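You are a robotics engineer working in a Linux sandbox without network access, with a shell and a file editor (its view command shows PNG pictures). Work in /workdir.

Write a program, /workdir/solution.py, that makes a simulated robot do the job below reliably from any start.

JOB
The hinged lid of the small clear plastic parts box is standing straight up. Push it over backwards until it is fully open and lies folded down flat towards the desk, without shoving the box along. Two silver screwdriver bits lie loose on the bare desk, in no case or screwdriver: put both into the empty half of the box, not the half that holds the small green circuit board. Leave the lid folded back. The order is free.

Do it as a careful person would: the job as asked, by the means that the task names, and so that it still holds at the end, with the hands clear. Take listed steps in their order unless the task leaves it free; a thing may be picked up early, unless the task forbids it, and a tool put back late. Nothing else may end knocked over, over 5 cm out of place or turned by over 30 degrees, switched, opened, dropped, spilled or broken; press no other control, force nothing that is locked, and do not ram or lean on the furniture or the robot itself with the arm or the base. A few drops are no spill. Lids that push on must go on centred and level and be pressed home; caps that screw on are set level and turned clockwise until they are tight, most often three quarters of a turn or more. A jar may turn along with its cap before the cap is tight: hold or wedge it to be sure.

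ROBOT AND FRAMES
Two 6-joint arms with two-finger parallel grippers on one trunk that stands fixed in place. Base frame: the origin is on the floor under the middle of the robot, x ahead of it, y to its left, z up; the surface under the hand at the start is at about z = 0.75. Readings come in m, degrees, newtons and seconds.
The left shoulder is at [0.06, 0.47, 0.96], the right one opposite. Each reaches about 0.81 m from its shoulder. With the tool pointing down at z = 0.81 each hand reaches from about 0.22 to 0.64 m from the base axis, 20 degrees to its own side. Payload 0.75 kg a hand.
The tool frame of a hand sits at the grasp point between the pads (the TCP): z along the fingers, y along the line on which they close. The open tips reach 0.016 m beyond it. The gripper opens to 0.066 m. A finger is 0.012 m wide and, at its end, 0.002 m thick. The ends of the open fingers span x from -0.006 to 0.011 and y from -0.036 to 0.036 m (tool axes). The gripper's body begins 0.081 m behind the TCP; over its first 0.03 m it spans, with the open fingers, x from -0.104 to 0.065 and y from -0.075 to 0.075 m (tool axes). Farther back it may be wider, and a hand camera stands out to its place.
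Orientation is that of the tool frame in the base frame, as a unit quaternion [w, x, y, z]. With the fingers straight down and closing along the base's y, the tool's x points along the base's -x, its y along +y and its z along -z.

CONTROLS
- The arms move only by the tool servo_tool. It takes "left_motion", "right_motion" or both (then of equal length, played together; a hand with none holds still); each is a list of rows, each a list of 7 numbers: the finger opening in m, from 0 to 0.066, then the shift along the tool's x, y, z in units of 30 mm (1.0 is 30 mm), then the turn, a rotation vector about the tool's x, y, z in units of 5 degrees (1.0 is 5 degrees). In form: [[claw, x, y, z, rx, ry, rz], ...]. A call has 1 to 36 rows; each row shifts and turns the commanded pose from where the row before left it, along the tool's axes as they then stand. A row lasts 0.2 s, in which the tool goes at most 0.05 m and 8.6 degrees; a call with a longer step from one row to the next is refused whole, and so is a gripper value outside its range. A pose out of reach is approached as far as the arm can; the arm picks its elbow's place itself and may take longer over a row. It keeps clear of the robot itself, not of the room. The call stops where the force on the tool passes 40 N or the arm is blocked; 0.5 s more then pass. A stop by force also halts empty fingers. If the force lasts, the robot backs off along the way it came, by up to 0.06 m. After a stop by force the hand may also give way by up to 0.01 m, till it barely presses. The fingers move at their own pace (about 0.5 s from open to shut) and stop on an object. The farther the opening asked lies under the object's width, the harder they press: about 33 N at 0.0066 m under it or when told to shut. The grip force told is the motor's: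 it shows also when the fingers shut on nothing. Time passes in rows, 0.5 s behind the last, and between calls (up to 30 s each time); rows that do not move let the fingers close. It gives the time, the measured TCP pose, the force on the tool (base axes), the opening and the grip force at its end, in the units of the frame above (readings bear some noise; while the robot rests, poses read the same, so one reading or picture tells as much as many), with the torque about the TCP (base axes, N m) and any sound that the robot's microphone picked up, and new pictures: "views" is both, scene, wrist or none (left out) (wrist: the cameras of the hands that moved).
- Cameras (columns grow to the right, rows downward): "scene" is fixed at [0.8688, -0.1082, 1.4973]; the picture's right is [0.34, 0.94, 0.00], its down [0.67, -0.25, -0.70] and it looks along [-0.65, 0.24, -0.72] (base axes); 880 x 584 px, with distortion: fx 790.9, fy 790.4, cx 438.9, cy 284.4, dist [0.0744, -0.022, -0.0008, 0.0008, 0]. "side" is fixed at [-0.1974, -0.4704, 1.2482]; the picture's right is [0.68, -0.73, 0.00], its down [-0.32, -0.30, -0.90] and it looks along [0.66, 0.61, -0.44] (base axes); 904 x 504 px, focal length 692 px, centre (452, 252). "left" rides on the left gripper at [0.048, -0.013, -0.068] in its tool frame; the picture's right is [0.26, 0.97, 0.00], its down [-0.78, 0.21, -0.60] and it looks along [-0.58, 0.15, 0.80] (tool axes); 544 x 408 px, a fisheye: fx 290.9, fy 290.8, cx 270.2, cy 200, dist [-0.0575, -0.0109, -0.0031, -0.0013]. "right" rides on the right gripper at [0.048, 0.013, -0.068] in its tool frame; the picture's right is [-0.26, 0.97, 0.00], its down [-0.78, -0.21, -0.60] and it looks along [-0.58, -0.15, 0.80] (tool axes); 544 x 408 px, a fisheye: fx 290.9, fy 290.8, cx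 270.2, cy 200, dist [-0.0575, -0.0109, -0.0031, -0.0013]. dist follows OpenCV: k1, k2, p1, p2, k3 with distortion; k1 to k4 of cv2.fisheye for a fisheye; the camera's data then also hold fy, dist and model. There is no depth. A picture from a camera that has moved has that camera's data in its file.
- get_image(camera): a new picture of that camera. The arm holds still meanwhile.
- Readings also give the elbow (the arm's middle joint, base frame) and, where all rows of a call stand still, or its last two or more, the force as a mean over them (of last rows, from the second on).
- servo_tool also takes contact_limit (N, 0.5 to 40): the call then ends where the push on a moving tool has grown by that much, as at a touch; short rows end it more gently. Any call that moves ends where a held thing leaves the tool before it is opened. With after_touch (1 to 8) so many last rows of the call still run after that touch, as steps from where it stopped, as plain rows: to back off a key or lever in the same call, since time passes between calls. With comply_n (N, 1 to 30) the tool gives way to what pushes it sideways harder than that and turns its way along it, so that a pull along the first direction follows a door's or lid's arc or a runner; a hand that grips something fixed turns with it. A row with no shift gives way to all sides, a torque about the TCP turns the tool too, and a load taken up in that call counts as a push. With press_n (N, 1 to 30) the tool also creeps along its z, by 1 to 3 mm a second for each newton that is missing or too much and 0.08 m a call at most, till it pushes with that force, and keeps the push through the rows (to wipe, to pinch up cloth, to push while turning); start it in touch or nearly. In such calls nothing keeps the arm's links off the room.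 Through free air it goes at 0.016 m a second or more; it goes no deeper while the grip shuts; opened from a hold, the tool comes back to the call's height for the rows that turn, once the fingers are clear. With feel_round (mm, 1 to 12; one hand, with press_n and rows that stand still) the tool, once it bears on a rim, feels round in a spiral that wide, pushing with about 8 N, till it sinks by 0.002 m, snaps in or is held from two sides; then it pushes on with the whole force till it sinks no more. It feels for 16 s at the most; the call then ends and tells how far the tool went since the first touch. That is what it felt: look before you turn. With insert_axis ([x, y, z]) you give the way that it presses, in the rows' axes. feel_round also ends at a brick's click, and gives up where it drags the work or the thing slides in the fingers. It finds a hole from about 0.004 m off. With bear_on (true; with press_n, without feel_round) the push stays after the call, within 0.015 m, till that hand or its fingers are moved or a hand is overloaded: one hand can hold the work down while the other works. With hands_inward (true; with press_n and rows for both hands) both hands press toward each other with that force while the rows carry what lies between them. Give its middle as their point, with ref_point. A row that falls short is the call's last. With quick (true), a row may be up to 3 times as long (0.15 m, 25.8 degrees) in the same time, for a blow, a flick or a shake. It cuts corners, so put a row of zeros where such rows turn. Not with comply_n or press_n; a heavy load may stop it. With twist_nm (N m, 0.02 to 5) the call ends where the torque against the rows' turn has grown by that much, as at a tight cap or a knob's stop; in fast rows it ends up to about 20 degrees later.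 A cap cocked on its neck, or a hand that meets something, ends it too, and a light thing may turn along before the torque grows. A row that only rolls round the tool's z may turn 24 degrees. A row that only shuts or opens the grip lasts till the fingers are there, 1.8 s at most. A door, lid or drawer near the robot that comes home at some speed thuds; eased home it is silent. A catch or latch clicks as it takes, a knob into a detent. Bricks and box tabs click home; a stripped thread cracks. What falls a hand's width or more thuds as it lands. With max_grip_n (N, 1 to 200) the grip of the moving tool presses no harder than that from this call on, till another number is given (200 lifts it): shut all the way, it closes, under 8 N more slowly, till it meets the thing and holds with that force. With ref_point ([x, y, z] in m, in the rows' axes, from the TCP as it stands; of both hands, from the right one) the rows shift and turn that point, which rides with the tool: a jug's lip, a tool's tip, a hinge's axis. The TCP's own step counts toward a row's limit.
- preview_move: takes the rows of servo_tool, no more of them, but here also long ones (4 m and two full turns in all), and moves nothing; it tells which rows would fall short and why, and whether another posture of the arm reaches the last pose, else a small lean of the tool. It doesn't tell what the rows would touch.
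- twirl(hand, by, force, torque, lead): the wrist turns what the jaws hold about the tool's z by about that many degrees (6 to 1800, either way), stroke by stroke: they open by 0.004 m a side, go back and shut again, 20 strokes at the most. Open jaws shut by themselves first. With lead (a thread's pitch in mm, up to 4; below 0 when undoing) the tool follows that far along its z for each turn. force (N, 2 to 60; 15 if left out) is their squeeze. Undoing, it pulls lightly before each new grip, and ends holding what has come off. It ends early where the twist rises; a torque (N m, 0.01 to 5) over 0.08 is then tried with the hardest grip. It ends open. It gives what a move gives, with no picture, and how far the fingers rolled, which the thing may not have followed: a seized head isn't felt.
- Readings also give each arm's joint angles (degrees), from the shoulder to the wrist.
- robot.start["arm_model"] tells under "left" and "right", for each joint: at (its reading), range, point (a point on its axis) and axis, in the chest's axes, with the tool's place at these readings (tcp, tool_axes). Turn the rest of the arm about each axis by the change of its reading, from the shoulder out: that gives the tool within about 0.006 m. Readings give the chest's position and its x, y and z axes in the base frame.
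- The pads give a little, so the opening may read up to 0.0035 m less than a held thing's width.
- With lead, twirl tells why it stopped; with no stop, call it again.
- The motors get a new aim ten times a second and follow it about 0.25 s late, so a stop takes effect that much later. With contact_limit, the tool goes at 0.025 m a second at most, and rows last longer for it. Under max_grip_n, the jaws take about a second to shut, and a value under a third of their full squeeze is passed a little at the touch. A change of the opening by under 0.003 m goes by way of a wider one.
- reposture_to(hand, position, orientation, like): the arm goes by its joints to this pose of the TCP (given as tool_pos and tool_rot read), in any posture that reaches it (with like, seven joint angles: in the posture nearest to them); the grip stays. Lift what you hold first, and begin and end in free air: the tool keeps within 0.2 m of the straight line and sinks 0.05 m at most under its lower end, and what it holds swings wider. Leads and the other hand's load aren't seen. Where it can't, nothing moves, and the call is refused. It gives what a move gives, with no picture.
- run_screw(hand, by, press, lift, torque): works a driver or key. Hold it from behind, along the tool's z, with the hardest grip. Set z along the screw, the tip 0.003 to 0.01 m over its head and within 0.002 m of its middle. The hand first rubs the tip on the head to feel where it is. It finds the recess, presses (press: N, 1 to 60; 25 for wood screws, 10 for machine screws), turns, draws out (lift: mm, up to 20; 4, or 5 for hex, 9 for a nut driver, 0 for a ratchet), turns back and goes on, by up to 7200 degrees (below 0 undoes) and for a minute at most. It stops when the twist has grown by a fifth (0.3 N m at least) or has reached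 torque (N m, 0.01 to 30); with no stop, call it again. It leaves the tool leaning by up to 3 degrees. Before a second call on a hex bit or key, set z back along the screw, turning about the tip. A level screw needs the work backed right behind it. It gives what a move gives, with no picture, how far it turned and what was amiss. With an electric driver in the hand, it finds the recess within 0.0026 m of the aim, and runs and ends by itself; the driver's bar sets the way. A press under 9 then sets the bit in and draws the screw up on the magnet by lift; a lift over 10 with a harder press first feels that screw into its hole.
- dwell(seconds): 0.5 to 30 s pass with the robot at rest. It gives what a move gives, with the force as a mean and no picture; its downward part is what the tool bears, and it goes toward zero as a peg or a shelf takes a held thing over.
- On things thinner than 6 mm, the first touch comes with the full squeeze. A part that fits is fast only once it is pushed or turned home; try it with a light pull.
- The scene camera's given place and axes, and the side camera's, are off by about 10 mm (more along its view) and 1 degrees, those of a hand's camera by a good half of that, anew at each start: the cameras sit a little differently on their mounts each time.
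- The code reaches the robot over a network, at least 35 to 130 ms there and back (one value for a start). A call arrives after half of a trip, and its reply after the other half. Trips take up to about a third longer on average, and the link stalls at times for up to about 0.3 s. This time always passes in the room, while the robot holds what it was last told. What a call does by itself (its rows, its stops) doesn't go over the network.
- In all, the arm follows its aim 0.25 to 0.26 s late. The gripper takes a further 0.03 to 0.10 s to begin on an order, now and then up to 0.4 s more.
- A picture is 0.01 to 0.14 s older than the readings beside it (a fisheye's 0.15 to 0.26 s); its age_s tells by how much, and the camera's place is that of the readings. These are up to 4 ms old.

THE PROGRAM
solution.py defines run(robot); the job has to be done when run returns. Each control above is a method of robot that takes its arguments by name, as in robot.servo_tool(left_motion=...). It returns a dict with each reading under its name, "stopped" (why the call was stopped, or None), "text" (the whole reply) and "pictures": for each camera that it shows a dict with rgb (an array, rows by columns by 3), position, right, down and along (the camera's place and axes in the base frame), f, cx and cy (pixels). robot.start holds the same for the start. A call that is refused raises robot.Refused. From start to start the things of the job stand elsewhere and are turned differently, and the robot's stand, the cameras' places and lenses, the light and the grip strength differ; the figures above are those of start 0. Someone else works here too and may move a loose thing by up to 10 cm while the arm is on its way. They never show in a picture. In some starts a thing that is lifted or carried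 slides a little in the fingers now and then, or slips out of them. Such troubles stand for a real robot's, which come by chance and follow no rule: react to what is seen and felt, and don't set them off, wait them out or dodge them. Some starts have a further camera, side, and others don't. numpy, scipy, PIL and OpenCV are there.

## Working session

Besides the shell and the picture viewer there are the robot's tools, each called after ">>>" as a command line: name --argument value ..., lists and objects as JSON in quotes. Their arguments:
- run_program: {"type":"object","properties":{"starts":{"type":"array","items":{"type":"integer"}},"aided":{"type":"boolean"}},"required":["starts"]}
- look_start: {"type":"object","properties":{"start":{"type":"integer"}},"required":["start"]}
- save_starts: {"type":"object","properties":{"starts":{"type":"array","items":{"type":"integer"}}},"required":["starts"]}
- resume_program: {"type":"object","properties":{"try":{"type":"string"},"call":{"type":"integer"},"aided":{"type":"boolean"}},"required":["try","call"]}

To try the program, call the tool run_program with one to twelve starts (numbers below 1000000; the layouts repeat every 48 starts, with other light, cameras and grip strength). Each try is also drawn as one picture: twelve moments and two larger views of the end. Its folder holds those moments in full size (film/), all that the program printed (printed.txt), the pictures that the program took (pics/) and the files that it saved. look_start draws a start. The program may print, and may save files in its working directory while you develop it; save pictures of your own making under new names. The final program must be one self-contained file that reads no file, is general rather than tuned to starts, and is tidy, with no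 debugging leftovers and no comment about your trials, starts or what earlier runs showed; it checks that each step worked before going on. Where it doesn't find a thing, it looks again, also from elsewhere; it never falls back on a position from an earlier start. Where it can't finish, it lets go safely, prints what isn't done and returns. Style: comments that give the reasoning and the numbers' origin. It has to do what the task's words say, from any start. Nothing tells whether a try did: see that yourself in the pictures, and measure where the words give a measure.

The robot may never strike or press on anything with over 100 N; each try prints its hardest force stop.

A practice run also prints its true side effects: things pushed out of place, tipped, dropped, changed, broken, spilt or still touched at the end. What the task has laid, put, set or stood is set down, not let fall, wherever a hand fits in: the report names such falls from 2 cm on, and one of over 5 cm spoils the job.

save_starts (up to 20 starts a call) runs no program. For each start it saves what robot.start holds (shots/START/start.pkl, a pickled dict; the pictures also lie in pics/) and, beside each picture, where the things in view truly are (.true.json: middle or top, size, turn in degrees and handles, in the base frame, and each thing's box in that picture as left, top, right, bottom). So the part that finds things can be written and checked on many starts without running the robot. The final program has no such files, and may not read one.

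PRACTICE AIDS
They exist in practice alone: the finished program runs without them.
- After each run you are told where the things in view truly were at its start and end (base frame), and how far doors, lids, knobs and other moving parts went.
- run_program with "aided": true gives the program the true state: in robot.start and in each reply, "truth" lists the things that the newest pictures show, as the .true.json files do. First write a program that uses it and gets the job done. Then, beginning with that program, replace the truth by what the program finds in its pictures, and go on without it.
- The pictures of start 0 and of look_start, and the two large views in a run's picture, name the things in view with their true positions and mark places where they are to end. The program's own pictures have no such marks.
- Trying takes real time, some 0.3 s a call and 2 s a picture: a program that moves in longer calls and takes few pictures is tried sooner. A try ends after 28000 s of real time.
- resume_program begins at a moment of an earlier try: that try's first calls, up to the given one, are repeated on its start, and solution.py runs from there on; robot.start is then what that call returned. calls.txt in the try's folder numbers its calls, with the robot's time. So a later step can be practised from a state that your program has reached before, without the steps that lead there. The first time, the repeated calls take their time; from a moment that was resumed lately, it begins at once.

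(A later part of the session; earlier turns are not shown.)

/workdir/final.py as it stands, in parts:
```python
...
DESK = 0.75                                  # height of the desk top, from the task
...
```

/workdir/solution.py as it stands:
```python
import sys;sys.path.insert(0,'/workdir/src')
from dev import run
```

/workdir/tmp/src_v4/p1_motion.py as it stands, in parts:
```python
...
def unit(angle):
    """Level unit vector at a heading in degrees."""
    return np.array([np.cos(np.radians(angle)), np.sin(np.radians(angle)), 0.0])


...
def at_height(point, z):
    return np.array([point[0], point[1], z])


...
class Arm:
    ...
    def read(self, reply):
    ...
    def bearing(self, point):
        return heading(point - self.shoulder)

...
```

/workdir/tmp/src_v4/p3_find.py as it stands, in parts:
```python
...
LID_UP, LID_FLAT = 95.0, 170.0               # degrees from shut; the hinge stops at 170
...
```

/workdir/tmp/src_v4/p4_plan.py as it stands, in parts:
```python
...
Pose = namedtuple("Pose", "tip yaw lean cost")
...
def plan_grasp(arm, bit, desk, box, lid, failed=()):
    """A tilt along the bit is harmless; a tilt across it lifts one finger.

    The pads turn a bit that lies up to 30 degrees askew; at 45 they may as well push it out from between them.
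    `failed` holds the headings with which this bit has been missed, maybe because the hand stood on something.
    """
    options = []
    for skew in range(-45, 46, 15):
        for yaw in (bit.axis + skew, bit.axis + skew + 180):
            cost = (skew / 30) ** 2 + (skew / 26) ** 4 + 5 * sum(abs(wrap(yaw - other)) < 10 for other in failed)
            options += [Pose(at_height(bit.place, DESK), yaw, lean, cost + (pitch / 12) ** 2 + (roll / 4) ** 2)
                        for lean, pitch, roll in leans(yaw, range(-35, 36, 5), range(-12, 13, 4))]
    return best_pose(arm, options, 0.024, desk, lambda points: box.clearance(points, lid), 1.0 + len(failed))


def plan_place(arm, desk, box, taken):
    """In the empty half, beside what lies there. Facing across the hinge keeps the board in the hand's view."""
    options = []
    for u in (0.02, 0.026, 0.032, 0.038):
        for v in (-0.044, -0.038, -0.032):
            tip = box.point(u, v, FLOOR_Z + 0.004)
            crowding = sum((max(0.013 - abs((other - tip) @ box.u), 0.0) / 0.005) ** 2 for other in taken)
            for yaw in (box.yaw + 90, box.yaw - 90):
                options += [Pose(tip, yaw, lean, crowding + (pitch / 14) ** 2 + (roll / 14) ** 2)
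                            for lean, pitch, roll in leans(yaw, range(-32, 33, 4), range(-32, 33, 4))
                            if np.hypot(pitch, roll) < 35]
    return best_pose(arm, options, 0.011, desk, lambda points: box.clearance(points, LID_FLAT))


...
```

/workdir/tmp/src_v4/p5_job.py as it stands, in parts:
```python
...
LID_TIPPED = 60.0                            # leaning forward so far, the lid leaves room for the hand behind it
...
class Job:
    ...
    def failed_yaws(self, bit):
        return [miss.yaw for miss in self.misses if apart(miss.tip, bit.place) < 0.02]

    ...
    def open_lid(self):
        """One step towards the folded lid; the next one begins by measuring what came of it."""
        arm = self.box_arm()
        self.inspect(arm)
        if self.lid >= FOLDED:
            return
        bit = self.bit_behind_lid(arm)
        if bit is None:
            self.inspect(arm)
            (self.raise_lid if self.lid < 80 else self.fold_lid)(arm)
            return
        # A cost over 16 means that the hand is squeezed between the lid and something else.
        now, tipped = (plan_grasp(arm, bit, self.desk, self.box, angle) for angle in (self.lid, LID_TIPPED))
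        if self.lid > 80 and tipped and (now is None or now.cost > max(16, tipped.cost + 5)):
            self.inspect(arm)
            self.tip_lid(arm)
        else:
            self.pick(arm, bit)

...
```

```bash
cd /workdir/runs && awk '$1>=307 && $1<=318' 020_start229/dev.txt | cut -c1-170 | grep -v "< plan_grasp None"; echo ...; n=$(grep -n "stopped" 020_start128/dev.txt | head -1 | cut -d: -f1); sed -n "$((n-22)),$((n+4))p" 020_start128/dev.txt | cut -c1-200; sed -n 110,227p ../src/p3_find.py
```

```text
 307.5    . r [0.4290 -0.2496 0.8851] w0.0660 g0 [-15.6, -7.9, -2.4]  
 307.5    pic 77 lid 95.9 [0.377, -0.189, 0.773] 178.0 f [0.486, -0.096, 0.752] c [0.506, 0.204, 0.752]
 307.5    > bits_near   [0.3754 -0.2455 0.7500] 0.120
 307.5    < bits_near []
 307.5    > in_lids_way  right Bit([0.4383 -0.3042] ax143 q0.11)
 307.5     < plan_grasp Pose([0.4383 -0.3042 0.7500] yaw128 lean[-12.  22.] c49.3)
 307.5    < in_lids_way True
 307.5   < bit_behind_lid Bit([0.4383 -0.3042] ax143 q0.11)
 307.5   < plan_grasp Pose([0.4383 -0.3042 0.7500] yaw173 lean[-3. 13.] c40.0)
 307.5   < plan_grasp Pose([0.4383 -0.3042 0.7500] yaw173 lean[-3. 13.] c40.0)
 307.5   > pick  right Bit([0.4383 -0.3042] ax143 q0.11)
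 307.5    < plan_grasp Pose([0.4383 -0.3042 0.7500] yaw173 lean[-3. 13.] c40.0)
 315.4    . r [0.4406 -0.3037 0.8862] w0.0301 g0 [14.4, 5.0, -1.5]  
 317.4    . r [0.4379 -0.3035 0.8260] w0.0301 g0 [3.9, 2.1, 6.6]  
 317.4    pic 78 lid 95.9 [0.377, -0.189, 0.773] 178.0 f [0.486, -0.096, 0.752] c [0.506, 0.204, 0.752]
 317.4    > bits_near   [0.4383 -0.3042 0.7520] 0.025
 317.4    < bits_near []
 317.4    < trace_bit [None, 0.000]
 317.4   ! pick Trouble('the bit is no longer where it was')
 317.4  > open_lid 
 317.4   > inspect  right
...
 227.7      . r [0.5453 -0.0684 0.7580] w0.0231 g0 [-24.3, -17.2, 3.9]  
 228.7      . r [0.5456 -0.0682 0.7566] w0.0231 g0 [-20.0, -14.9, 5.3]  
 229.7      . r [0.5456 -0.0684 0.7532] w0.0231 g0 [-23.2, -18.0, 5.3]  
 230.7      . r [0.5457 -0.0677 0.7525] w0.0231 g0 [-16.7, -12.5, 5.6]  
 231.7      . r [0.5464 -0.0676 0.7519] w0.0231 g0 [-24.3, -20.2, 7.0]  
 232.7      . r [0.5468 -0.0674 0.7519] w0.0231 g0 [-17.6, -16.0, 8.9]  
 232.7     pic 43 lid 170.0 [0.4, -0.102, 0.773] 57.0 f [0.462, -0.093, 0.754] c [0.534, -0.067, 0.752]
 232.7     < trace_bit [Bit([0.5387 -0.0744] ax-145 q0.78), -0.924]
 234.5     . r [0.5461 -0.0665 0.7641] w0.0232 g0 [7.3, 5.3, -7.9]  
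 236.7     . r [0.5396 -0.0722 0.7580] w0.0232 g0 [-24.2, -17.5, 4.1]  
 236.7     > lower right 0.742
 237.7      . r [0.5395 -0.0725 0.7564] w0.0232 g0 [-18.8, -13.7, 4.3]  
 238.7      . r [0.5391 -0.0727 0.7538] w0.0232 g0 [-22.3, -18.1, 4.5]  
 239.7      . r [0.5397 -0.0725 0.7520] w0.0232 g0 [-23.0, -18.0, 4.4]  
 240.7      . r [0.5398 -0.0724 0.7516] w0.0232 g0 [-19.8, -14.4, 5.1]  
 241.7      . r [0.5405 -0.0717 0.7521] w0.0232 g0 [-7.4, -6.4, 4.9]  
 242.7      . r [0.5406 -0.0717 0.7519] w0.0233 g0 [-18.4, -14.3, 7.8]  
 242.7     pic 44 lid 170.0 [0.4, -0.102, 0.773] 57.0 f [0.462, -0.093, 0.754] c [0.534, -0.067, 0.752]
 242.7     < trace_bit [Bit([0.5393 -0.0743] ax-145 q0.86), -1.015]
 244.1    . r [0.5413 -0.0705 0.7516] w0.0085 g0 [-25.7, -19.8, 7.4]  
 244.1    > lower right 0.750
 245.1     . r [0.5413 -0.0705 0.7516] w0.0085 g1 [-13.8, -10.3, 7.8]  
 246.3     . r [0.5413 -0.0705 0.7514] w0.0088 g0 [5.2, 4.4, 2.9] stopped in row 2 (right hand): the force on the tool passed its limit at 40 N (the readings are from after the stop); the commanded po
 246.3    ! lower Trouble('the right arm stopped: stopped in row 2 (right hand): the force on the tool passed its limit at 40 N (the readings are from after the stop); the commanded pose is now the me
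 246.3  > fetch  Bit([0.5386 -0.0747] ax-145 q1.00)
 249.8   . r [0.5405 -0.0703 0.8874] w0.0084 g0 [27.1, 18.8, -0.6]  
 251.2   . r [0.5179 -0.0914 0.8844] w0.0659 g0 [25.5, 19.9, 0.4]  
            peak, clutter = np.percentile(excess[window][blob], 90), np.percentile(excess[window][ring], 95)
            # Sizes count at about half the peak, less any glint. Black things are grey too, but far darker than wood.
            if (0.25 * min(peak, 0.2) < level < 0.62 * peak and 17 < length < 34 and width < 7 and clutter < 0.45 * peak
                    and near[ring, 2].mean() > 0.85 and near[blob, 3].mean() > 0.72 * near[ring, 3].mean()):
                quality = min(peak, 0.22) - 2.5 * max(clutter, 0) - 0.006 * abs(length - 26) - 0.02 * max(width - 5, 0)
                found.append(Bit(spots.mean(axis=0), heading(axis), quality))
    bits = []
    for bit in sorted(found, key=lambda bit: -bit.quality):
        if bit.quality > 0.02 and all(apart(bit.place, other.place) > 0.008 for other in bits):
            bits.append(bit)
    return bits


def loose_bits(view, box):
    """The bits that lie on the desk, outside the box; the box is taken from this same picture if it shows it."""
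    here = find_box(view)
    return [bit for bit in find_bits(view) if not (here or box).hides(view, bit.place, 0.007 if here else 0.015)]


def trace_bit(view, bit):
    """Finds a bit again from close by, within 8 mm of where it was. Returns it and its thick end, or (None, 0).

    Only 15 mm of a bit are hexagon; the fingers can't hold the 2 mm neck. Glints make the neck look as grey
    as the shank, so the ends are told by how far apart their two edges lie: the shank's about 1 mm more.
    The thick end is given as that difference in mm, positive if it lies along the bit's heading.
    """
    step = 0.00025
    bar = cv2.GaussianBlur(np.pad(np.ones((105, 13), np.float32), 12), (0, 0), 2.0)
    fits = []
    for axis in bit.axis + np.arange(-12, 13, 3):
        points = grid(bit.place, (0.024, 0.0125), step, bit.place[2], axis)
        grey = view.sample(points)[..., 0]
        excess = np.clip(grey - np.median(grey), 0.0, 0.2)
        _, score, _, (column, row) = cv2.minMaxLoc(cv2.matchTemplate(excess, bar, cv2.TM_CCOEFF_NORMED))
        fits.append(Bit(points[row + bar.shape[0] // 2, column + bar.shape[1] // 2], axis, score))
    bit = max(fits, key=lambda fit: fit.quality)
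    brightness = view.sample(grid(bit.place, (0.012, 0.008), 0.001, bit.place[2], bit.axis))[..., 3]
    # Steel is as bright as the wood or brighter; a black pin of the same size has 0.6 of that.
    if bit.quality < 0.6 or brightness[:, 7:10].mean() < 0.72 * np.median(brightness):
        return None, 0.0
    red, _, blue = np.log(view.sample(grid(bit.place, (0.01, 0.0035), step, bit.place[2], bit.axis), view.rgb) + 6.0).T
    widths = []
    for end in (np.s_[:, :26], np.s_[:, -26:]):
        edges = np.diff(cv2.GaussianBlur((red - blue)[end], (9, 1), 2.0), axis=0) ** 2
        edges = (edges / (edges.max(axis=0) + 1e-12)).mean(axis=1)
        edges, across = np.maximum(edges - np.percentile(edges, 15), 1e-6), np.arange(len(edges)) * step * 1000
        widths.append(2 * np.average(np.abs(across - np.average(across, weights=edges)), weights=edges))
    return bit, widths[1] - widths[0]


def grey_strips(view, points, allowed, least):
    """Up to two strips that might be bits, on a 0.5 mm grid: for places where no ring of bare wood is to be had."""
    layers = view.sample(points)
    grey, brightness = layers[..., 0], layers[..., 3]
    excess = np.clip(grey - np.median(grey), 0.0, 0.2)
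    allowed = allowed & (cv2.erode(brightness, np.ones((5, 5))) > 0.45 * np.median(brightness))     # not a black lead
    # The box's edges show as grey lines too, but they run on for 35 mm and more.
    spread = cv2.dilate(excess, np.ones((3, 3)))
    excess -= np.minimum(excess, np.maximum(*(cv2.morphologyEx(spread, cv2.MORPH_OPEN, np.ones(shape))
                                              for shape in ((1, 71), (71, 1)))))
    found = []
    for _ in range(2):
        fits = []
        for angle in range(0, 180, 10):
            bar = cv2.fillConvexPoly(np.zeros((49, 49), np.float32),
                                     np.int32(np.round(cv2.boxPoints(((24, 24), (40, 2), angle)))), 1.0)
            strip = cv2.filter2D(excess, -1, bar / bar.sum())
            # A bit has clear ground on both sides: 4 mm off, or 8 mm off if the other bit lies against it.
            across = unit(angle + 90)[1::-1]
            sides = [np.minimum(*(np.roll(strip, np.int32(side * gap * across), (0, 1)) for gap in (8, 16)))
                     for side in (-1, 1)]
            _, score, _, spot = cv2.minMaxLoc((strip - np.maximum(*sides)) * allowed)
            fits.append((score, spot, angle))
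        score, spot, angle = max(fits)
        if score < least:
            break
        found.append(Bit(points[spot[::-1]], heading(points[0, 1] - points[0, 0]) - angle, score))
        cv2.fillConvexPoly(excess, np.int32(cv2.boxPoints((spot, (72, 12), angle))), 0.0)
    return found


def bits_inside(view, box):
    """Places of the bits in the empty half, in a picture from above it."""
    points = grid(box.empty_half, (0.045, 0.05), 0.0005, FLOOR_Z + 0.002, box.yaw)
    floor = box.outside(points, (0.02, BOX_HALF - 0.02), (0.02 - BOX_DEPTH, -0.026)) < 0.018      # less its corners
    floor &= np.abs(box.local(view.at_level(points, HINGE_Z))[1]) > 0.005                           # and the hinge
    return [bit.place for bit in grey_strips(view, points, floor, 0.06)]


def bits_by_clutter(view, box, point):
    """Bits within 5 cm of a point that lie too close to something else for find_bits."""
    points = grid(point, (0.065, 0.065), 0.0005, BIT_Z, box.yaw)
    allowed = (np.linalg.norm(points - at_height(point, BIT_Z), axis=-1) < 0.05) & (box.outside(points) > 0.002)
    return grey_strips(view, points, allowed, 0.07)


def lid_angle(views, box, expected):
    """The angle at which the lid's three free edges best match thin pale lines in the pictures.

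    The true angle scores about 0.1 and other lines up to 0.07; a close call goes to the angle that is expected.
    """
    angles = np.arange(46.0, 181.0)
    slides, shares = np.arange(-0.003, 0.0031, 0.0005)[:, None, None], np.linspace(0.0, 1.0, 60)[None, :, None]
    matches = []
    for view in views:
        shade = view.layers[..., 0] + 0.5 * np.log(view.layers[..., 3] + 20.0)
        lines = np.clip(cv2.GaussianBlur(shade, (0, 0), 0.7) - cv2.GaussianBlur(shade, (0, 0), 2.0), -0.03, 0.03)
        for angle in angles:
            along = box.along_lid(angle)
            edges = [(LID_LENGTH + slides) * along + (2 * shares - 1) * (BOX_HALF - 0.004) * box.u]
            edges += [(0.012 + shares * (LID_LENGTH - 0.016)) * along + side * (BOX_HALF + slides) * box.u
                      for side in (-1, 1)]
            matches.append([view.sample(box.hinge + edge, lines).mean(axis=1).max() for edge in edges])
    # Each edge may be 3 mm and 2 degrees off by itself, as the box's place is not known any better.
    scores = maximum_filter1d(np.reshape(matches, (len(views), len(angles), 3)), 5, axis=1).sum(axis=(0, 2))
    best = np.argmax(scores + 0.015 * (np.abs(angles - expected) < 20))
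    peak = np.maximum(scores - 0.8 * scores[best], 1e-9) * (np.abs(angles - angles[best]) < 20)
    return min(np.average(angles, weights=peak), LID_FLAT)
```

```bash
cd /workdir && python - <<'EOF'
import re
def sub(f,a,b):
    s=open(f).read(); assert s.count(a)==1,(f,a,s.count(a)); open(f,'w').write(s.replace(a,b))
sub('src/p3_find.py',"return min(np.average(angles, weights=peak), LID_FLAT)","return min(float(np.average(angles, weights=peak)), LID_FLAT)")
sub('src/p4_plan.py','''    `failed` holds the headings with which this bit has been missed, maybe because the hand stood on something.
    """
    options = []
''','''    Leaning out of the arm's plane, the hand is up to 1 mm a degree from where it is read.
    `failed` holds the headings with which this bit has been missed, maybe because the hand stood on something.
    """
    options, sideways = [], unit(arm.bearing(bit.place) + 90)[:2]
''')
sub('src/p4_plan.py','''            options += [Pose(at_height(bit.place, DESK), yaw, lean, cost + (pitch / 12) ** 2 + (roll / 4) ** 2)
''','''            options += [Pose(at_height(bit.place, DESK), yaw, lean,
                             cost + (pitch / 12) ** 2 + (roll / 4) ** 2 + (lean @ sideways / 10) ** 2)
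''')
sub('src/p4_plan.py','''    for u in (0.02, 0.026, 0.032, 0.038):
''','''    for u in (0.02, 0.025, 0.038, 0.043):    # off the middle, so that the fingers fit in beside the first bit
''')
sub('src/p5_job.py','''        # A cost over 16 means that the hand is squeezed between the lid and something else.
        now, tipped = (plan_grasp(arm, bit, self.desk, self.box, angle) for angle in (self.lid, LID_TIPPED))
        if self.lid > 80 and tipped and (now is None or now.cost > max(16, tipped.cost + 5)):
''','''        # A cost over 16, or a miss, means that the hand is squeezed between the lid and something else.
        now, tipped = (plan_grasp(arm, bit, self.desk, self.box, angle) for angle in (self.lid, LID_TIPPED))
        bearable = 0 if self.failed_yaws(bit) else 16
        if self.lid > 80 and tipped and (now is None or now.cost > max(bearable, tipped.cost + 4)):
''')
EOF
cat src/dev.py; cat build.py; cat tmp/d4.py
```

```text
"""dev harness: logs calls, pictures (jpeg-free pickles) and truth"""
import sys,pickle,traceback,functools,time
import numpy as np
import p5_job as J
from p5_job import *
LOG=open('dev.txt','w');PICS=[];stack=[];state={'truth':{},'t':0}
def log(*a): print('%6.1f'%state['t'],' '*len(stack),*a,file=LOG,flush=True)
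def fmt(x):
    if isinstance(x,Arm): return x.side
    if isinstance(x,Bit): return 'Bit(%s ax%.0f q%.2f)'%(fmt(x.place[:2]),x.axis,x.quality)
    if isinstance(x,Pose): return 'Pose(%s yaw%.0f lean%s c%.1f)'%(fmt(x.tip),wrap(x.yaw),np.round(x.lean),x.cost)
    if isinstance(x,Box): return 'Box(%s %.0f)'%(fmt(x.hinge[:2]),x.yaw)
    if isinstance(x,np.ndarray): return '['+' '.join('%.4f'%v for v in x.ravel()[:4])+']'
    if isinstance(x,(list,tuple)): return '['+', '.join(fmt(v) for v in x[:8])+']'
    if isinstance(x,(float,np.floating)): return '%.3f'%x
    if isinstance(x,(View,Desk,Job)) or callable(x): return ''
    return str(x)
def trace(owner,name,args=True):
    f=getattr(owner,name)
    @functools.wraps(f)
    def g(*a,**k):
        if args: log('>',name,' '.join(fmt(x) for x in a))
        stack.append(name)
        try: r=f(*a,**k)
        except Exception as e:
            stack.pop()
            if not hasattr(e,'told'): e.told=1;log('!',name,repr(e)[:200])
            raise
        stack.pop()
        if name=='survey': log('<survey',fmt(a[0].box),fmt(a[0].leads),[fmt(x.mount) for x in a[0].arms])
        elif name=='inspect': log('<inspect',fmt(a[0].box),'lid',a[0].lid,'tilt',np.degrees(a[1].tilt[:2]).round(1))
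        elif name=='look_inside': log('<inside',fmt(a[0].inside))
        elif r is not None or not args: log('<',name,fmt(r))
        return r
    setattr(owner,name,g)
trace(Arm,'lower')
_way=Desk.way
def way(*a):
    r=_way(*a);log('way low',r[1],len(r[0]));return r
Desk.way=way
class Spy:
    def __init__(s,r): s.r=r;s.start=r.start;s.Refused=r.Refused;s.note(r.start);s.last={}
    def note(s,rep):
        for t in rep.get('truth') or []:
            state['truth'][t['name']+('*' if 'top' in t and 'box' in t['name'] else '')]=t
    def servo_tool(s,**k):
        rep=s.r.servo_tool(**k);state['t']=rep['time_s'];side='left' if 'left_motion' in k else 'right'
        w,x,y,z=rep[side+'_tool_rot'];R=Rotation.from_quat([x,y,z,w]).as_matrix();tip=np.array(rep[side+'_tool_pos'])+R@TIP
        s.last[side]=(np.array(rep[side+'_tool_pos']),R)
        if stack and stack[-1]!='survey' or rep['stopped']: log('.',side[0],fmt(tip),'w%.4f g%.0f'%(rep[side+'_gripper_width'],rep[side+'_grasp_force']),rep[side+'_force'],rep['stopped'] or '',rep.get('sound') or '')
        return rep
    def get_image(s,camera):
        rep=s.r.get_image(camera=camera);s.note(rep)
        T={k:v for k,v in state['truth'].items() if '1.8' in k or 'box' in k or 'board' in k}
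        arm={a.side:a for a in state['job'].arms}.get(camera)
        p=dict(rep['pictures'][camera]);p['rgb']=cv2.imencode('.png',p['rgb'])[1]
        PICS.append(dict(pic=p,cam=camera,stack=list(stack),T=T,t=state['t'],pose=s.last.get(camera),mount=arm and arm.mount,lid=state['job'].lid,box=state['job'].box and (state['job'].box.board,state['job'].box.yaw),tilt=arm and arm.tilt,opening=arm and arm.opening))
        if rep.get('truth') and stack and stack[-1]!='survey':
            g=lambda n,k:T.get(n,{}).get(k)
            log('pic',len(PICS)-1,'lid',g('clear parts box lid','now'),g('clear parts box lid','pivot'),g('clear parts box','yaw'),'f',g('1.8 mm flat bit','centre'),'c',g('1.8 mm cross bit','centre'))
        elif stack and stack[-1]!='survey': log('pic',len(PICS)-1)
        return rep
    def __getattr__(s,n): return getattr(s.r,n)
for n,f in list(vars(Job).items()):
    if callable(f) and n not in ('__init__','use','box_arm','look','facing_lid','failed_yaws','arc','work','note','step','over_box','attempt','worth_trying','let_go') and not n.startswith('_'): trace(Job,n)
for n in ('plan_grasp','plan_place','plan_stopover','best_pose','trace_bit'):
    if hasattr(J,n): trace(J,n,False)
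def run(robot):
    spy=Spy(robot);job=Job(spy);state['job']=job
    try: job.work()
    except Exception: print(traceback.format_exc()[-200:]);log(traceback.format_exc())
    pickle.dump(PICS,open('pics.pkl','wb'))
import sys
HEAD='''"""Folds the parts box's lid back and puts the two loose screwdriver bits into the box's empty half.

Everything is found in the hand cameras' pictures: the box by its green board, the bits as steel-grey strips on
bare wood. The program looks, does the next thing that is still to be done, checks it, and looks again.
"""
import copy
from collections import namedtuple

import cv2
import numpy as np
from scipy.ndimage import binary_opening, distance_transform_edt, gaussian_filter1d, map_coordinates, maximum_filter1d
from scipy.optimize import least_squares
from scipy.sparse import coo_matrix
from scipy.sparse.csgraph import dijkstra
from scipy.spatial.transform import Rotation
'''
parts=[('p1_motion','Motion'),('p2_view','Pictures'),('p3_find','Finding the box, the lid and the bits'),('p4_plan','Planning'),('p5_job','The job')]
out=HEAD
for name,title in parts:
    s=open(f'/workdir/src/{name}.py').read()
    s=s.split('# ---8<---\n')[1] if '---8<---' in s else s.split('import Rotation\n')[1]
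    out+=('\n' if name=='p1_motion' else '\n\n')+f'# ==== {title}\n\n'+s.strip('\n')+'\n'
open('/workdir/final.py','w').write(out)
if 'dev' in sys.argv: open('/workdir/solution.py','w').write("import sys;sys.path.insert(0,'/workdir/src')\nfrom dev import run\n")
else: open('/workdir/solution.py','w').write(out)
from data import *
from p4_plan import *
import sys,json,time
from p5_job import LID_TIPPED
class R: pass
r=sys.argv[1]
P,V,tips,box0,d0=deskof(r)
f0=np.array(next(p['T']['1.8 mm flat bit']['centre'] for p in P if '1.8 mm flat bit' in p['T']))
def desc(p,axis):
    if p is None: return 'None'
    sk=(p.yaw-axis+90)%180-90
    return 'sk%3.0f p%3.0f r%3.0f c%5.1f'%(sk,p.lean@unit(p.yaw)[:2],p.lean@unit(p.yaw+90)[:2],p.cost)
for s in (range(48) if len(sys.argv)<3 else map(int,sys.argv[2:])):
    rob=R();rob.start=pickle.load(open(f'/workdir/shots/{s}/start.pkl','rb'))
    T={}
    for f in glob.glob(f'/workdir/shots/{s}/pics/*.true.json'):
        for t in json.load(open(f))['things']: T[t['name']]=t
    L,Rr=Arm(rob,'left'),Arm(rob,'right')
    if '1.8 mm flat bit' in T: f=np.array(T['1.8 mm flat bit']['centre'])
    else: f=np.array(T['1.8 mm cross bit']['centre'])-[.207,.431,0]
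    d=copy.copy(d0);sh=at_height(f-f0,0);d.points=d0.points+sh;d.edge=d0.edge+sh[0]
    yaw=T['clear parts box']['yaw'];piv=np.array(T['clear parts box lid']['pivot'])
    box=Box(piv-0.031*unit(yaw)-0.038*unit(yaw+90),yaw)
    arm=min((L,Rr),key=lambda a:apart(a.shoulder,box.hinge))
    bit=Bit(f,30.0,1);o=box.outside(f,v_range=(0,LID_LENGTH))
    flat=plan_grasp(Rr,bit,d,box,LID_FLAT)
    way=o<=0.05 and (flat is None or flat.cost>10 or o<0.02)
    line='%2d %s o%.3f flat:%s'%(s,arm.side[0],o,desc(flat,30))
    if way:
        now,tp=(plan_grasp(arm,bit,d,box,a) for a in (95,LID_TIPPED))
        tip=tp and (now is None or now.cost>max(22,tp.cost+5))
        so=plan_stopover(arm,arm,d,box,LID_TIPPED if tip else 95)
        line+=' WAY now:%s tipped:%s %s so %s'%(desc(now,30),desc(tp,30),'TIP' if tip else '',so and (so.tip-f+[.349,-.177,0])[:2].round(3))
    if plan_place(Rr,d,box,[]) is None: line+=' RIGHT CANNOT PLACE'
    if plan_place(L,d,box,[]) is None:
        arm=Rr;so=plan_stopover(L,arm,d,box,LID_FLAT)
        line+=' RELAY %s'%(so and ((so.tip-f+[.349,-.177,0])[:2].round(3),so.lean.round(),'box %.3f'%box.outside(so.tip,v_range=(-BOX_DEPTH,LID_LENGTH)),desc(plan_grasp(arm,Bit(so.tip,so.yaw,1),d,box,LID_FLAT),so.yaw)),)
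    print(line,flush=True)
```

```bash
cd /workdir/tmp && sed -i 's/max(22,tp.cost+5)/max(16,tp.cost+4)/' d4.py && time python d4.py /workdir/runs/020_start278 2>&1 | grep -E "WAY|RELAY|CANNOT|Error|error" | cut -c1-200
```

```text
FileNotFoundError: [Errno 2] No such file or directory: '/workdir/runs//workdir/runs/020_start278/pics.pkl'
real	0m0.558s
user	0m0.569s
sys	0m0.077s
```

```bash
cd /workdir/tmp && time python d4.py 020_start278 2>&1 | grep -E "WAY|RELAY|CANNOT|Error|error" | cut -c1-200
```

```text
 1 r o-0.018 flat:None WAY now:sk 30 p 25 r-12 c 47.3 tipped:sk 30 p -0 r  4 c 19.8 TIP so [ 0.39 -0.02]
 2 r o0.015 flat:sk 15 p -5 r  0 c 13.6 WAY now:sk 15 p 10 r -4 c 15.2 tipped:sk 15 p  0 r -4 c  7.9  so [ 0.51  -0.035]
 4 r o0.023 flat:sk  0 p-35 r  8 c 24.3 WAY now:sk 15 p 10 r -4 c 15.9 tipped:sk  0 p -0 r -4 c  6.7  so [ 0.48  -0.035]
 8 r o0.015 flat:sk 30 p-10 r 12 c 27.7 WAY now:sk 30 p -0 r  4 c 10.8 tipped:sk 30 p 10 r  0 c  4.7  so [ 0.515 -0.04 ]
 9 r o-0.019 flat:None WAY now:sk 30 p  5 r -4 c 21.4 tipped:sk 15 p  5 r -4 c  9.8 TIP so [ 0.51 -0.04]
10 r o-0.007 flat:None WAY now:sk 30 p 10 r -8 c 26.3 tipped:sk-15 p 10 r  4 c  8.3 TIP so [ 0.505 -0.035]
11 r o0.025 flat:sk 45 p -0 r-12 c 35.0 WAY now:sk 15 p 10 r -4 c 16.4 tipped:sk  0 p  5 r -4 c  9.6 TIP so [ 0.5  -0.04]
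26 r o0.148 flat:sk 15 p-20 r  0 c  3.6 RELAY (array([ 0.33, -0.13]), array([  8., -22.]), 'box 0.036', 'sk  0 p  0 r  0 c  0.0')
29 r o0.154 flat:sk 15 p-20 r  0 c  3.7 RELAY (array([ 0.33 , -0.085]), array([ 20., -25.]), 'box 0.035', 'sk-15 p  5 r -0 c  0.9')
30 r o0.217 flat:sk 15 p-20 r  0 c  3.6 RELAY (array([ 0.37, -0.08]), array([ 15., -25.]), 'box 0.076', 'sk  0 p  5 r  0 c  0.2')
31 r o0.010 flat:sk 45 p 25 r -8 c 68.9 WAY now:sk 15 p  5 r -4 c 15.0 tipped:sk  0 p -5 r -4 c  5.4  so [ 0.48 -0.04]
32 r o0.077 flat:sk 15 p-20 r  0 c  3.6 RELAY (array([0.54, 0.  ]), array([ 29., -27.]), 'box 0.053', 'sk 15 p 20 r  4 c  8.3')
33 l o0.169 flat:sk 15 p-20 r  0 c  3.6 RELAY (array([ 0.37, -0.07]), array([ 3., -2.]), 'box 0.058', 'sk  0 p  5 r -0 c  0.2')
36 r o0.013 flat:sk 30 p-15 r 12 c 31.1 WAY now:sk 30 p -0 r  4 c 11.4 tipped:sk 30 p 10 r  0 c  4.7  so [ 0.525 -0.045]
37 r o0.009 flat:sk-30 p-25 r  8 c 27.0 WAY now:sk 15 p 10 r -4 c 16.0 tipped:sk  0 p  5 r -4 c  9.7  so [ 0.55  -0.055]
38 r o0.117 flat:sk 30 p-10 r  0 c  5.4 RELAY (array([ 0.53 , -0.005]), array([ 23., -33.]), 'box 0.053', 'sk 30 p 20 r  0 c  8.0')
40 r o-0.019 flat:None WAY now:sk 30 p  5 r -4 c 19.8 tipped:sk  0 p -5 r  4 c  9.3 TIP so [ 0.52 -0.04]
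43 r o-0.004 flat:None WAY now:sk 30 p  5 r -4 c 20.9 tipped:sk  0 p -0 r -4 c  6.5 TIP so [ 0.475 -0.035]
45 r o-0.001 flat:None WAY now:sk 15 p 10 r -4 c 15.8 tipped:sk  0 p -5 r -4 c  6.0  so [ 0.475 -0.035]
real	1m12.606s
user	1m11.385s
sys	0m0.243s
```

```bash
cd /workdir && python build.py dev
```

```text
(no output)
```

>>> run_program --starts '[291,300,302,303,304,305,307,308,309,310,311,315]'

```text
start 291: the program ran to its end; ended at 230 s after 152 calls; force stops 0; side effects: none; picture: runs/021_start291/film.png
truly, at the start (base frame, m): clear parts box lid middle [0.425, -0.037, 0.811], turned to 94.8 degrees (shut 0.0, open 170.0); 1.8 mm flat bit middle [0.349, -0.177, 0.752], turned -60.0 degrees; clear parts box top [0.469, -0.011, 0.752], turned 85.0 degrees; 1.8 mm cross bit middle [0.556, 0.254, 0.752], turned 174.0 degrees; rear right second propeller blade middle [0.313, 0.214, 0.8], turned to -0.0 degrees (shut 0.0, open 360.0); front right second propeller blade middle [0.446, 0.232, 0.821], turned to -0.0 degrees (shut 0.0, open 360.0); rear right first propeller blade middle [0.339, 0.248, 0.8], turned to 0.0 degrees (shut 0.0, open 360.0); tool roll pocket flap middle [0.377, 0.091, 0.758], turned to -0.0 degrees (shut 150.0, open 0.0); pry tool middle [0.411, 0.162, 0.771], turned -90.0 degrees; rear right motor middle [0.312, 0.247, 0.794], turned to 0.0 degrees (shut 0.0, open 360.0); front right motor middle [0.438, 0.262, 0.815], turned to 0.0 degrees (shut 0.0, open 360.0); battery door middle [0.341, 0.207, 0.76], turned to -0.0 degrees (shut 75.0, open 0.0); front right first propeller blade middle [0.463, 0.27, 0.821], turned to -0.0 degrees (shut 0.0, open 360.0); rear right drone arm middle [0.323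, 0.269, 0.785], turned to 0.0 degrees (shut 0.0, open 100.0); drone top cover middle [0.41, 0.213, 0.766], turned 97.0 degrees; small bit case middle [0.458, 0.12, 0.757], turned -61.0 degrees
truly, at the end (base frame, m): clear parts box lid middle [0.389, -0.034, 0.78], turned to 170.0 degrees (shut 0.0, open 170.0); 1.8 mm flat bit middle [0.475, -0.004, 0.754], turned 85.0 degrees; clear parts box top [0.468, -0.012, 0.752], turned 84.0 degrees; 1.8 mm cross bit middle [0.474, -0.02, 0.754], turned 85.0 degrees; front left second propeller blade middle [0.409, 0.41, 0.821], turned to 0.0 degrees (shut 0.0, open 360.0); rear left first propeller blade middle [0.302, 0.402, 0.799], turned to 0.0 degrees (shut 0.0, open 360.0); front left first propeller blade middle [0.41, 0.419, 0.819], turned to 0.0 degrees (shut 0.0, open 360.0); chipped propeller blade middle [0.283, 0.398, 0.8], turned to -0.0 degrees (shut 0.0, open 360.0); camera drone middle [0.387, 0.345, 0.789], turned -87.0 degrees; rear left motor middle [0.292, 0.427, 0.793], turned to 0.0 degrees (shut 0.0, open 360.0); soldering station middle [0.385, -0.3, 0.796], turned 90.0 degrees; rear left drone arm middle [0.307, 0.409, 0.784], turned to 0.0 degrees (shut 0.0, open 100.0); front left motor middle [0.421, 0.438, 0.814], turned to -0.0 degrees (shut 0.0, open 360.0); front left drone arm middle [0.417, 0.424, 0.8], turned to 0.0 degrees (shut 0.0, open 100.0); rear right first propeller blade middle [0.339, 0.248, 0.8], turned to 0.0 degrees (shut 0.0, open 360.0); 6 mm nut driver bit middle [0.3, 0.357, 0.767], turned -89.0 degrees
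truly, parts that move: clear parts box lid turns from 0 (shut) to 170 (open) degrees: 94.8 at the start, 94.8 to 170 on the way, 170 at the end; rear right second propeller blade turns from 0 (shut) to 360 (open) degrees: -0 at the start, -0 to -0 on the way, -0 at the end; front right second propeller blade turns from 0 (shut) to 360 (open) degrees: -0 at the start, -0 to -0 on the way, -0 at the end; rear right first propeller blade turns from 0 (shut) to 360 (open) degrees: 0 at the start, 0 to 0 on the way, 0 at the end; tool roll pocket flap turns from 150 (shut) to 0 (open) degrees: -0 at the start, -0 to -0 on the way, -0 at the end; rear right motor turns from 0 (shut) to 360 (open) degrees: 0 at the start, 0 to 0 on the way, 0 at the end; front right motor turns from 0 (shut) to 360 (open) degrees: 0 at the start, 0 to 0 on the way, 0 at the end; battery door turns from 75 (shut) to 0 (open) degrees: -0 at the start, -0 to -0 on the way, -0 at the end
Setback: the bit is no longer where it was.
Done: the lid lies flat and both bits are in the box.

start 300: the program ran to its end; ended at 229 s after 161 calls; force stops 0; side effects: none; picture: runs/021_start300/film.png
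truly, at the start (base frame, m): clear parts box lid middle [0.426, 0.015, 0.811], turned to 94.8 degrees (shut 0.0, open 170.0); 1.8 mm flat bit middle [0.349, -0.127, 0.752], turned -60.0 degrees; clear parts box top [0.401, -0.029, 0.752], turned -65.0 degrees; 1.8 mm cross bit middle [0.556, 0.304, 0.752], turned 174.0 degrees; front right second propeller blade middle [0.446, 0.282, 0.821], turned to -0.0 degrees (shut 0.0, open 360.0); rear right second propeller blade middle [0.313, 0.264, 0.8], turned to -0.0 degrees (shut 0.0, open 360.0); pry tool middle [0.411, 0.212, 0.771], turned -90.0 degrees; tool roll pocket flap middle [0.377, 0.141, 0.758], turned to -0.0 degrees (shut 150.0, open 0.0); rear right first propeller blade middle [0.339, 0.298, 0.8], turned to 0.0 degrees (shut 0.0, open 360.0); front right motor middle [0.438, 0.312, 0.815], turned to 0.0 degrees (shut 0.0, open 360.0); small bit case middle [0.458, 0.17, 0.757], turned -61.0 degrees; front right first propeller blade middle [0.463, 0.32, 0.821], turned to -0.0 degrees (shut 0.0, open 360.0); rear right motor middle [0.312, 0.297, 0.794], turned to 0.0 degrees (shut 0.0, open 360.0); drone top cover middle [0.411, 0.263, 0.766], turned 97.0 degrees; battery door middle [0.341, 0.257, 0.76], turned to -0.0 degrees (shut 75.0, open 0.0); 3.2 mm hex bit middle [0.493, 0.154, 0.765], turned -61.0 degrees
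truly, at the end (base frame, m): clear parts box lid middle [0.459, 0.029, 0.78], turned to 170.0 degrees (shut 0.0, open 170.0); 1.8 mm flat bit middle [0.399, -0.016, 0.754], turned -57.0 degrees; clear parts box top [0.403, -0.03, 0.752], turned -65.0 degrees; 1.8 mm cross bit middle [0.408, -0.036, 0.754], turned 117.0 degrees; rear right first propeller blade middle [0.339, 0.298, 0.8], turned to 0.0 degrees (shut 0.0, open 360.0); soldering station plug middle [0.422, -0.46, 0.835], turned 180.0 degrees; rear right motor middle [0.312, 0.297, 0.794], turned to 0.0 degrees (shut 0.0, open 360.0); rear right drone arm middle [0.323, 0.319, 0.785], turned to 0.0 degrees (shut 0.0, open 100.0); front right motor middle [0.438, 0.312, 0.815], turned to 0.0 degrees (shut 0.0, open 360.0); front left second propeller blade middle [0.409, 0.459, 0.821], turned to 0.0 degrees (shut 0.0, open 360.0); camera drone middle [0.387, 0.394, 0.789], turned -87.0 degrees; rear right second propeller blade middle [0.313, 0.264, 0.8], turned to -0.0 degrees (shut 0.0, open 360.0); rear left first propeller blade middle [0.303, 0.452, 0.799], turned to 0.0 degrees (shut 0.0, open 360.0); chipped propeller blade middle [0.283, 0.448, 0.8], turned to -0.0 degrees (shut 0.0, open 360.0); front right drone arm middle [0.432, 0.326, 0.801], turned to 0.0 degrees (shut 0.0, open 100.0); front right first propeller blade middle [0.463, 0.32, 0.821], turned to -0.0 degrees (shut 0.0, open 360.0)
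truly, parts that move: clear parts box lid turns from 0 (shut) to 170 (open) degrees: 94.8 at the start, 94.8 to 170 on the way, 170 at the end; front right second propeller blade turns from 0 (shut) to 360 (open) degrees: -0 at the start, -0 to -0 on the way, -0 at the end; rear right second propeller blade turns from 0 (shut) to 360 (open) degrees: -0 at the start, -0 to -0 on the way, -0 at the end; tool roll pocket flap turns from 150 (shut) to 0 (open) degrees: -0 at the start, -0 to -0 on the way, -0 at the end; rear right first propeller blade turns from 0 (shut) to 360 (open) degrees: 0 at the start, 0 to 0 on the way, 0 at the end; front right motor turns from 0 (shut) to 360 (open) degrees: 0 at the start, 0 to 0 on the way, 0 at the end; front right first propeller blade turns from 0 (shut) to 360 (open) degrees: -0 at the start, -0 to -0 on the way, -0 at the end; rear right motor turns from 0 (shut) to 360 (open) degrees: 0 at the start, 0 to 0 on the way, 0 at the end
Done: the lid lies flat and both bits are in the box.

start 302: the program ran to its end; ended at 201 s after 137 calls; force stops 0; side effects: none; picture: runs/021_start302/film.png
truly, at the start (base frame, m): clear parts box lid middle [0.386, -0.039, 0.811], turned to 95.0 degrees (shut 0.0, open 170.0); 1.8 mm flat bit middle [0.399, -0.177, 0.752], turned -60.0 degrees; clear parts box top [0.43, -0.066, 0.752], turned 22.0 degrees; 1.8 mm cross bit middle [0.606, 0.254, 0.752], turned 174.0 degrees; clear parts box middle [0.402, -0.077, 0.761], turned 22.0 degrees; spare motor board middle [0.372, -0.088, 0.755], turned 113.0 degrees; rear right second propeller blade middle [0.363, 0.214, 0.8], turned to -0.0 degrees (shut 0.0, open 360.0); rear right motor middle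 [0.362, 0.247, 0.794], turned to 0.0 degrees (shut 0.0, open 360.0); rear right first propeller blade middle [0.389, 0.248, 0.8], turned to 0.0 degrees (shut 0.0, open 360.0); soldering station middle [0.435, -0.3, 0.796], turned 90.0 degrees; rear right drone arm middle [0.373, 0.269, 0.785], turned to 0.0 degrees (shut 0.0, open 100.0); battery door middle [0.391, 0.207, 0.76], turned to -0.0 degrees (shut 75.0, open 0.0); front right second propeller blade middle [0.496, 0.232, 0.821], turned to -0.0 degrees (shut 0.0, open 360.0); temperature dial middle [0.503, -0.28, 0.775], turned to -0.0 degrees (shut -60.0, open 60.0); pry tool middle [0.461, 0.162, 0.771], turned -90.0 degrees; tool roll pocket flap middle [0.427, 0.091, 0.758], turned to -0.0 degrees (shut 150.0, open 0.0)
truly, at the end (base frame, m): clear parts box lid middle [0.373, -0.007, 0.78], turned to 170.0 degrees (shut 0.0, open 170.0); 1.8 mm flat bit middle [0.424, -0.066, 0.754], turned -157.0 degrees; clear parts box top [0.43, -0.066, 0.752], turned 22.0 degrees; 1.8 mm cross bit middle [0.447, -0.075, 0.754], turned 25.0 degrees; chipped propeller blade middle [0.333, 0.398, 0.8], turned to -0.0 degrees (shut 0.0, open 360.0); rear left first propeller blade middle [0.353, 0.402, 0.799], turned to 0.0 degrees (shut 0.0, open 360.0); rear left motor middle [0.342, 0.427, 0.793], turned to 0.0 degrees (shut 0.0, open 360.0); rear left drone arm middle [0.357, 0.409, 0.784], turned to 0.0 degrees (shut 0.0, open 100.0); front left second propeller blade middle [0.459, 0.409, 0.821], turned to 0.0 degrees (shut 0.0, open 360.0); 6 mm nut driver bit middle [0.35, 0.357, 0.767], turned -89.0 degrees; 5.5 mm nut driver bit middle [0.351, 0.348, 0.767], turned -89.0 degrees; 5 mm nut driver bit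 middle [0.351, 0.366, 0.767], turned -89.0 degrees; 4.8 mm nut driver bit middle [0.352, 0.375, 0.767], turned -89.0 degrees; front left first propeller blade middle [0.46, 0.419, 0.819], turned to 0.0 degrees (shut 0.0, open 360.0); 4.5 mm nut driver bit middle [0.35, 0.34, 0.767], turned -89.0 degrees; 3.5 mm nut driver bit middle [0.35, 0.331, 0.767], turned -89.0 degrees
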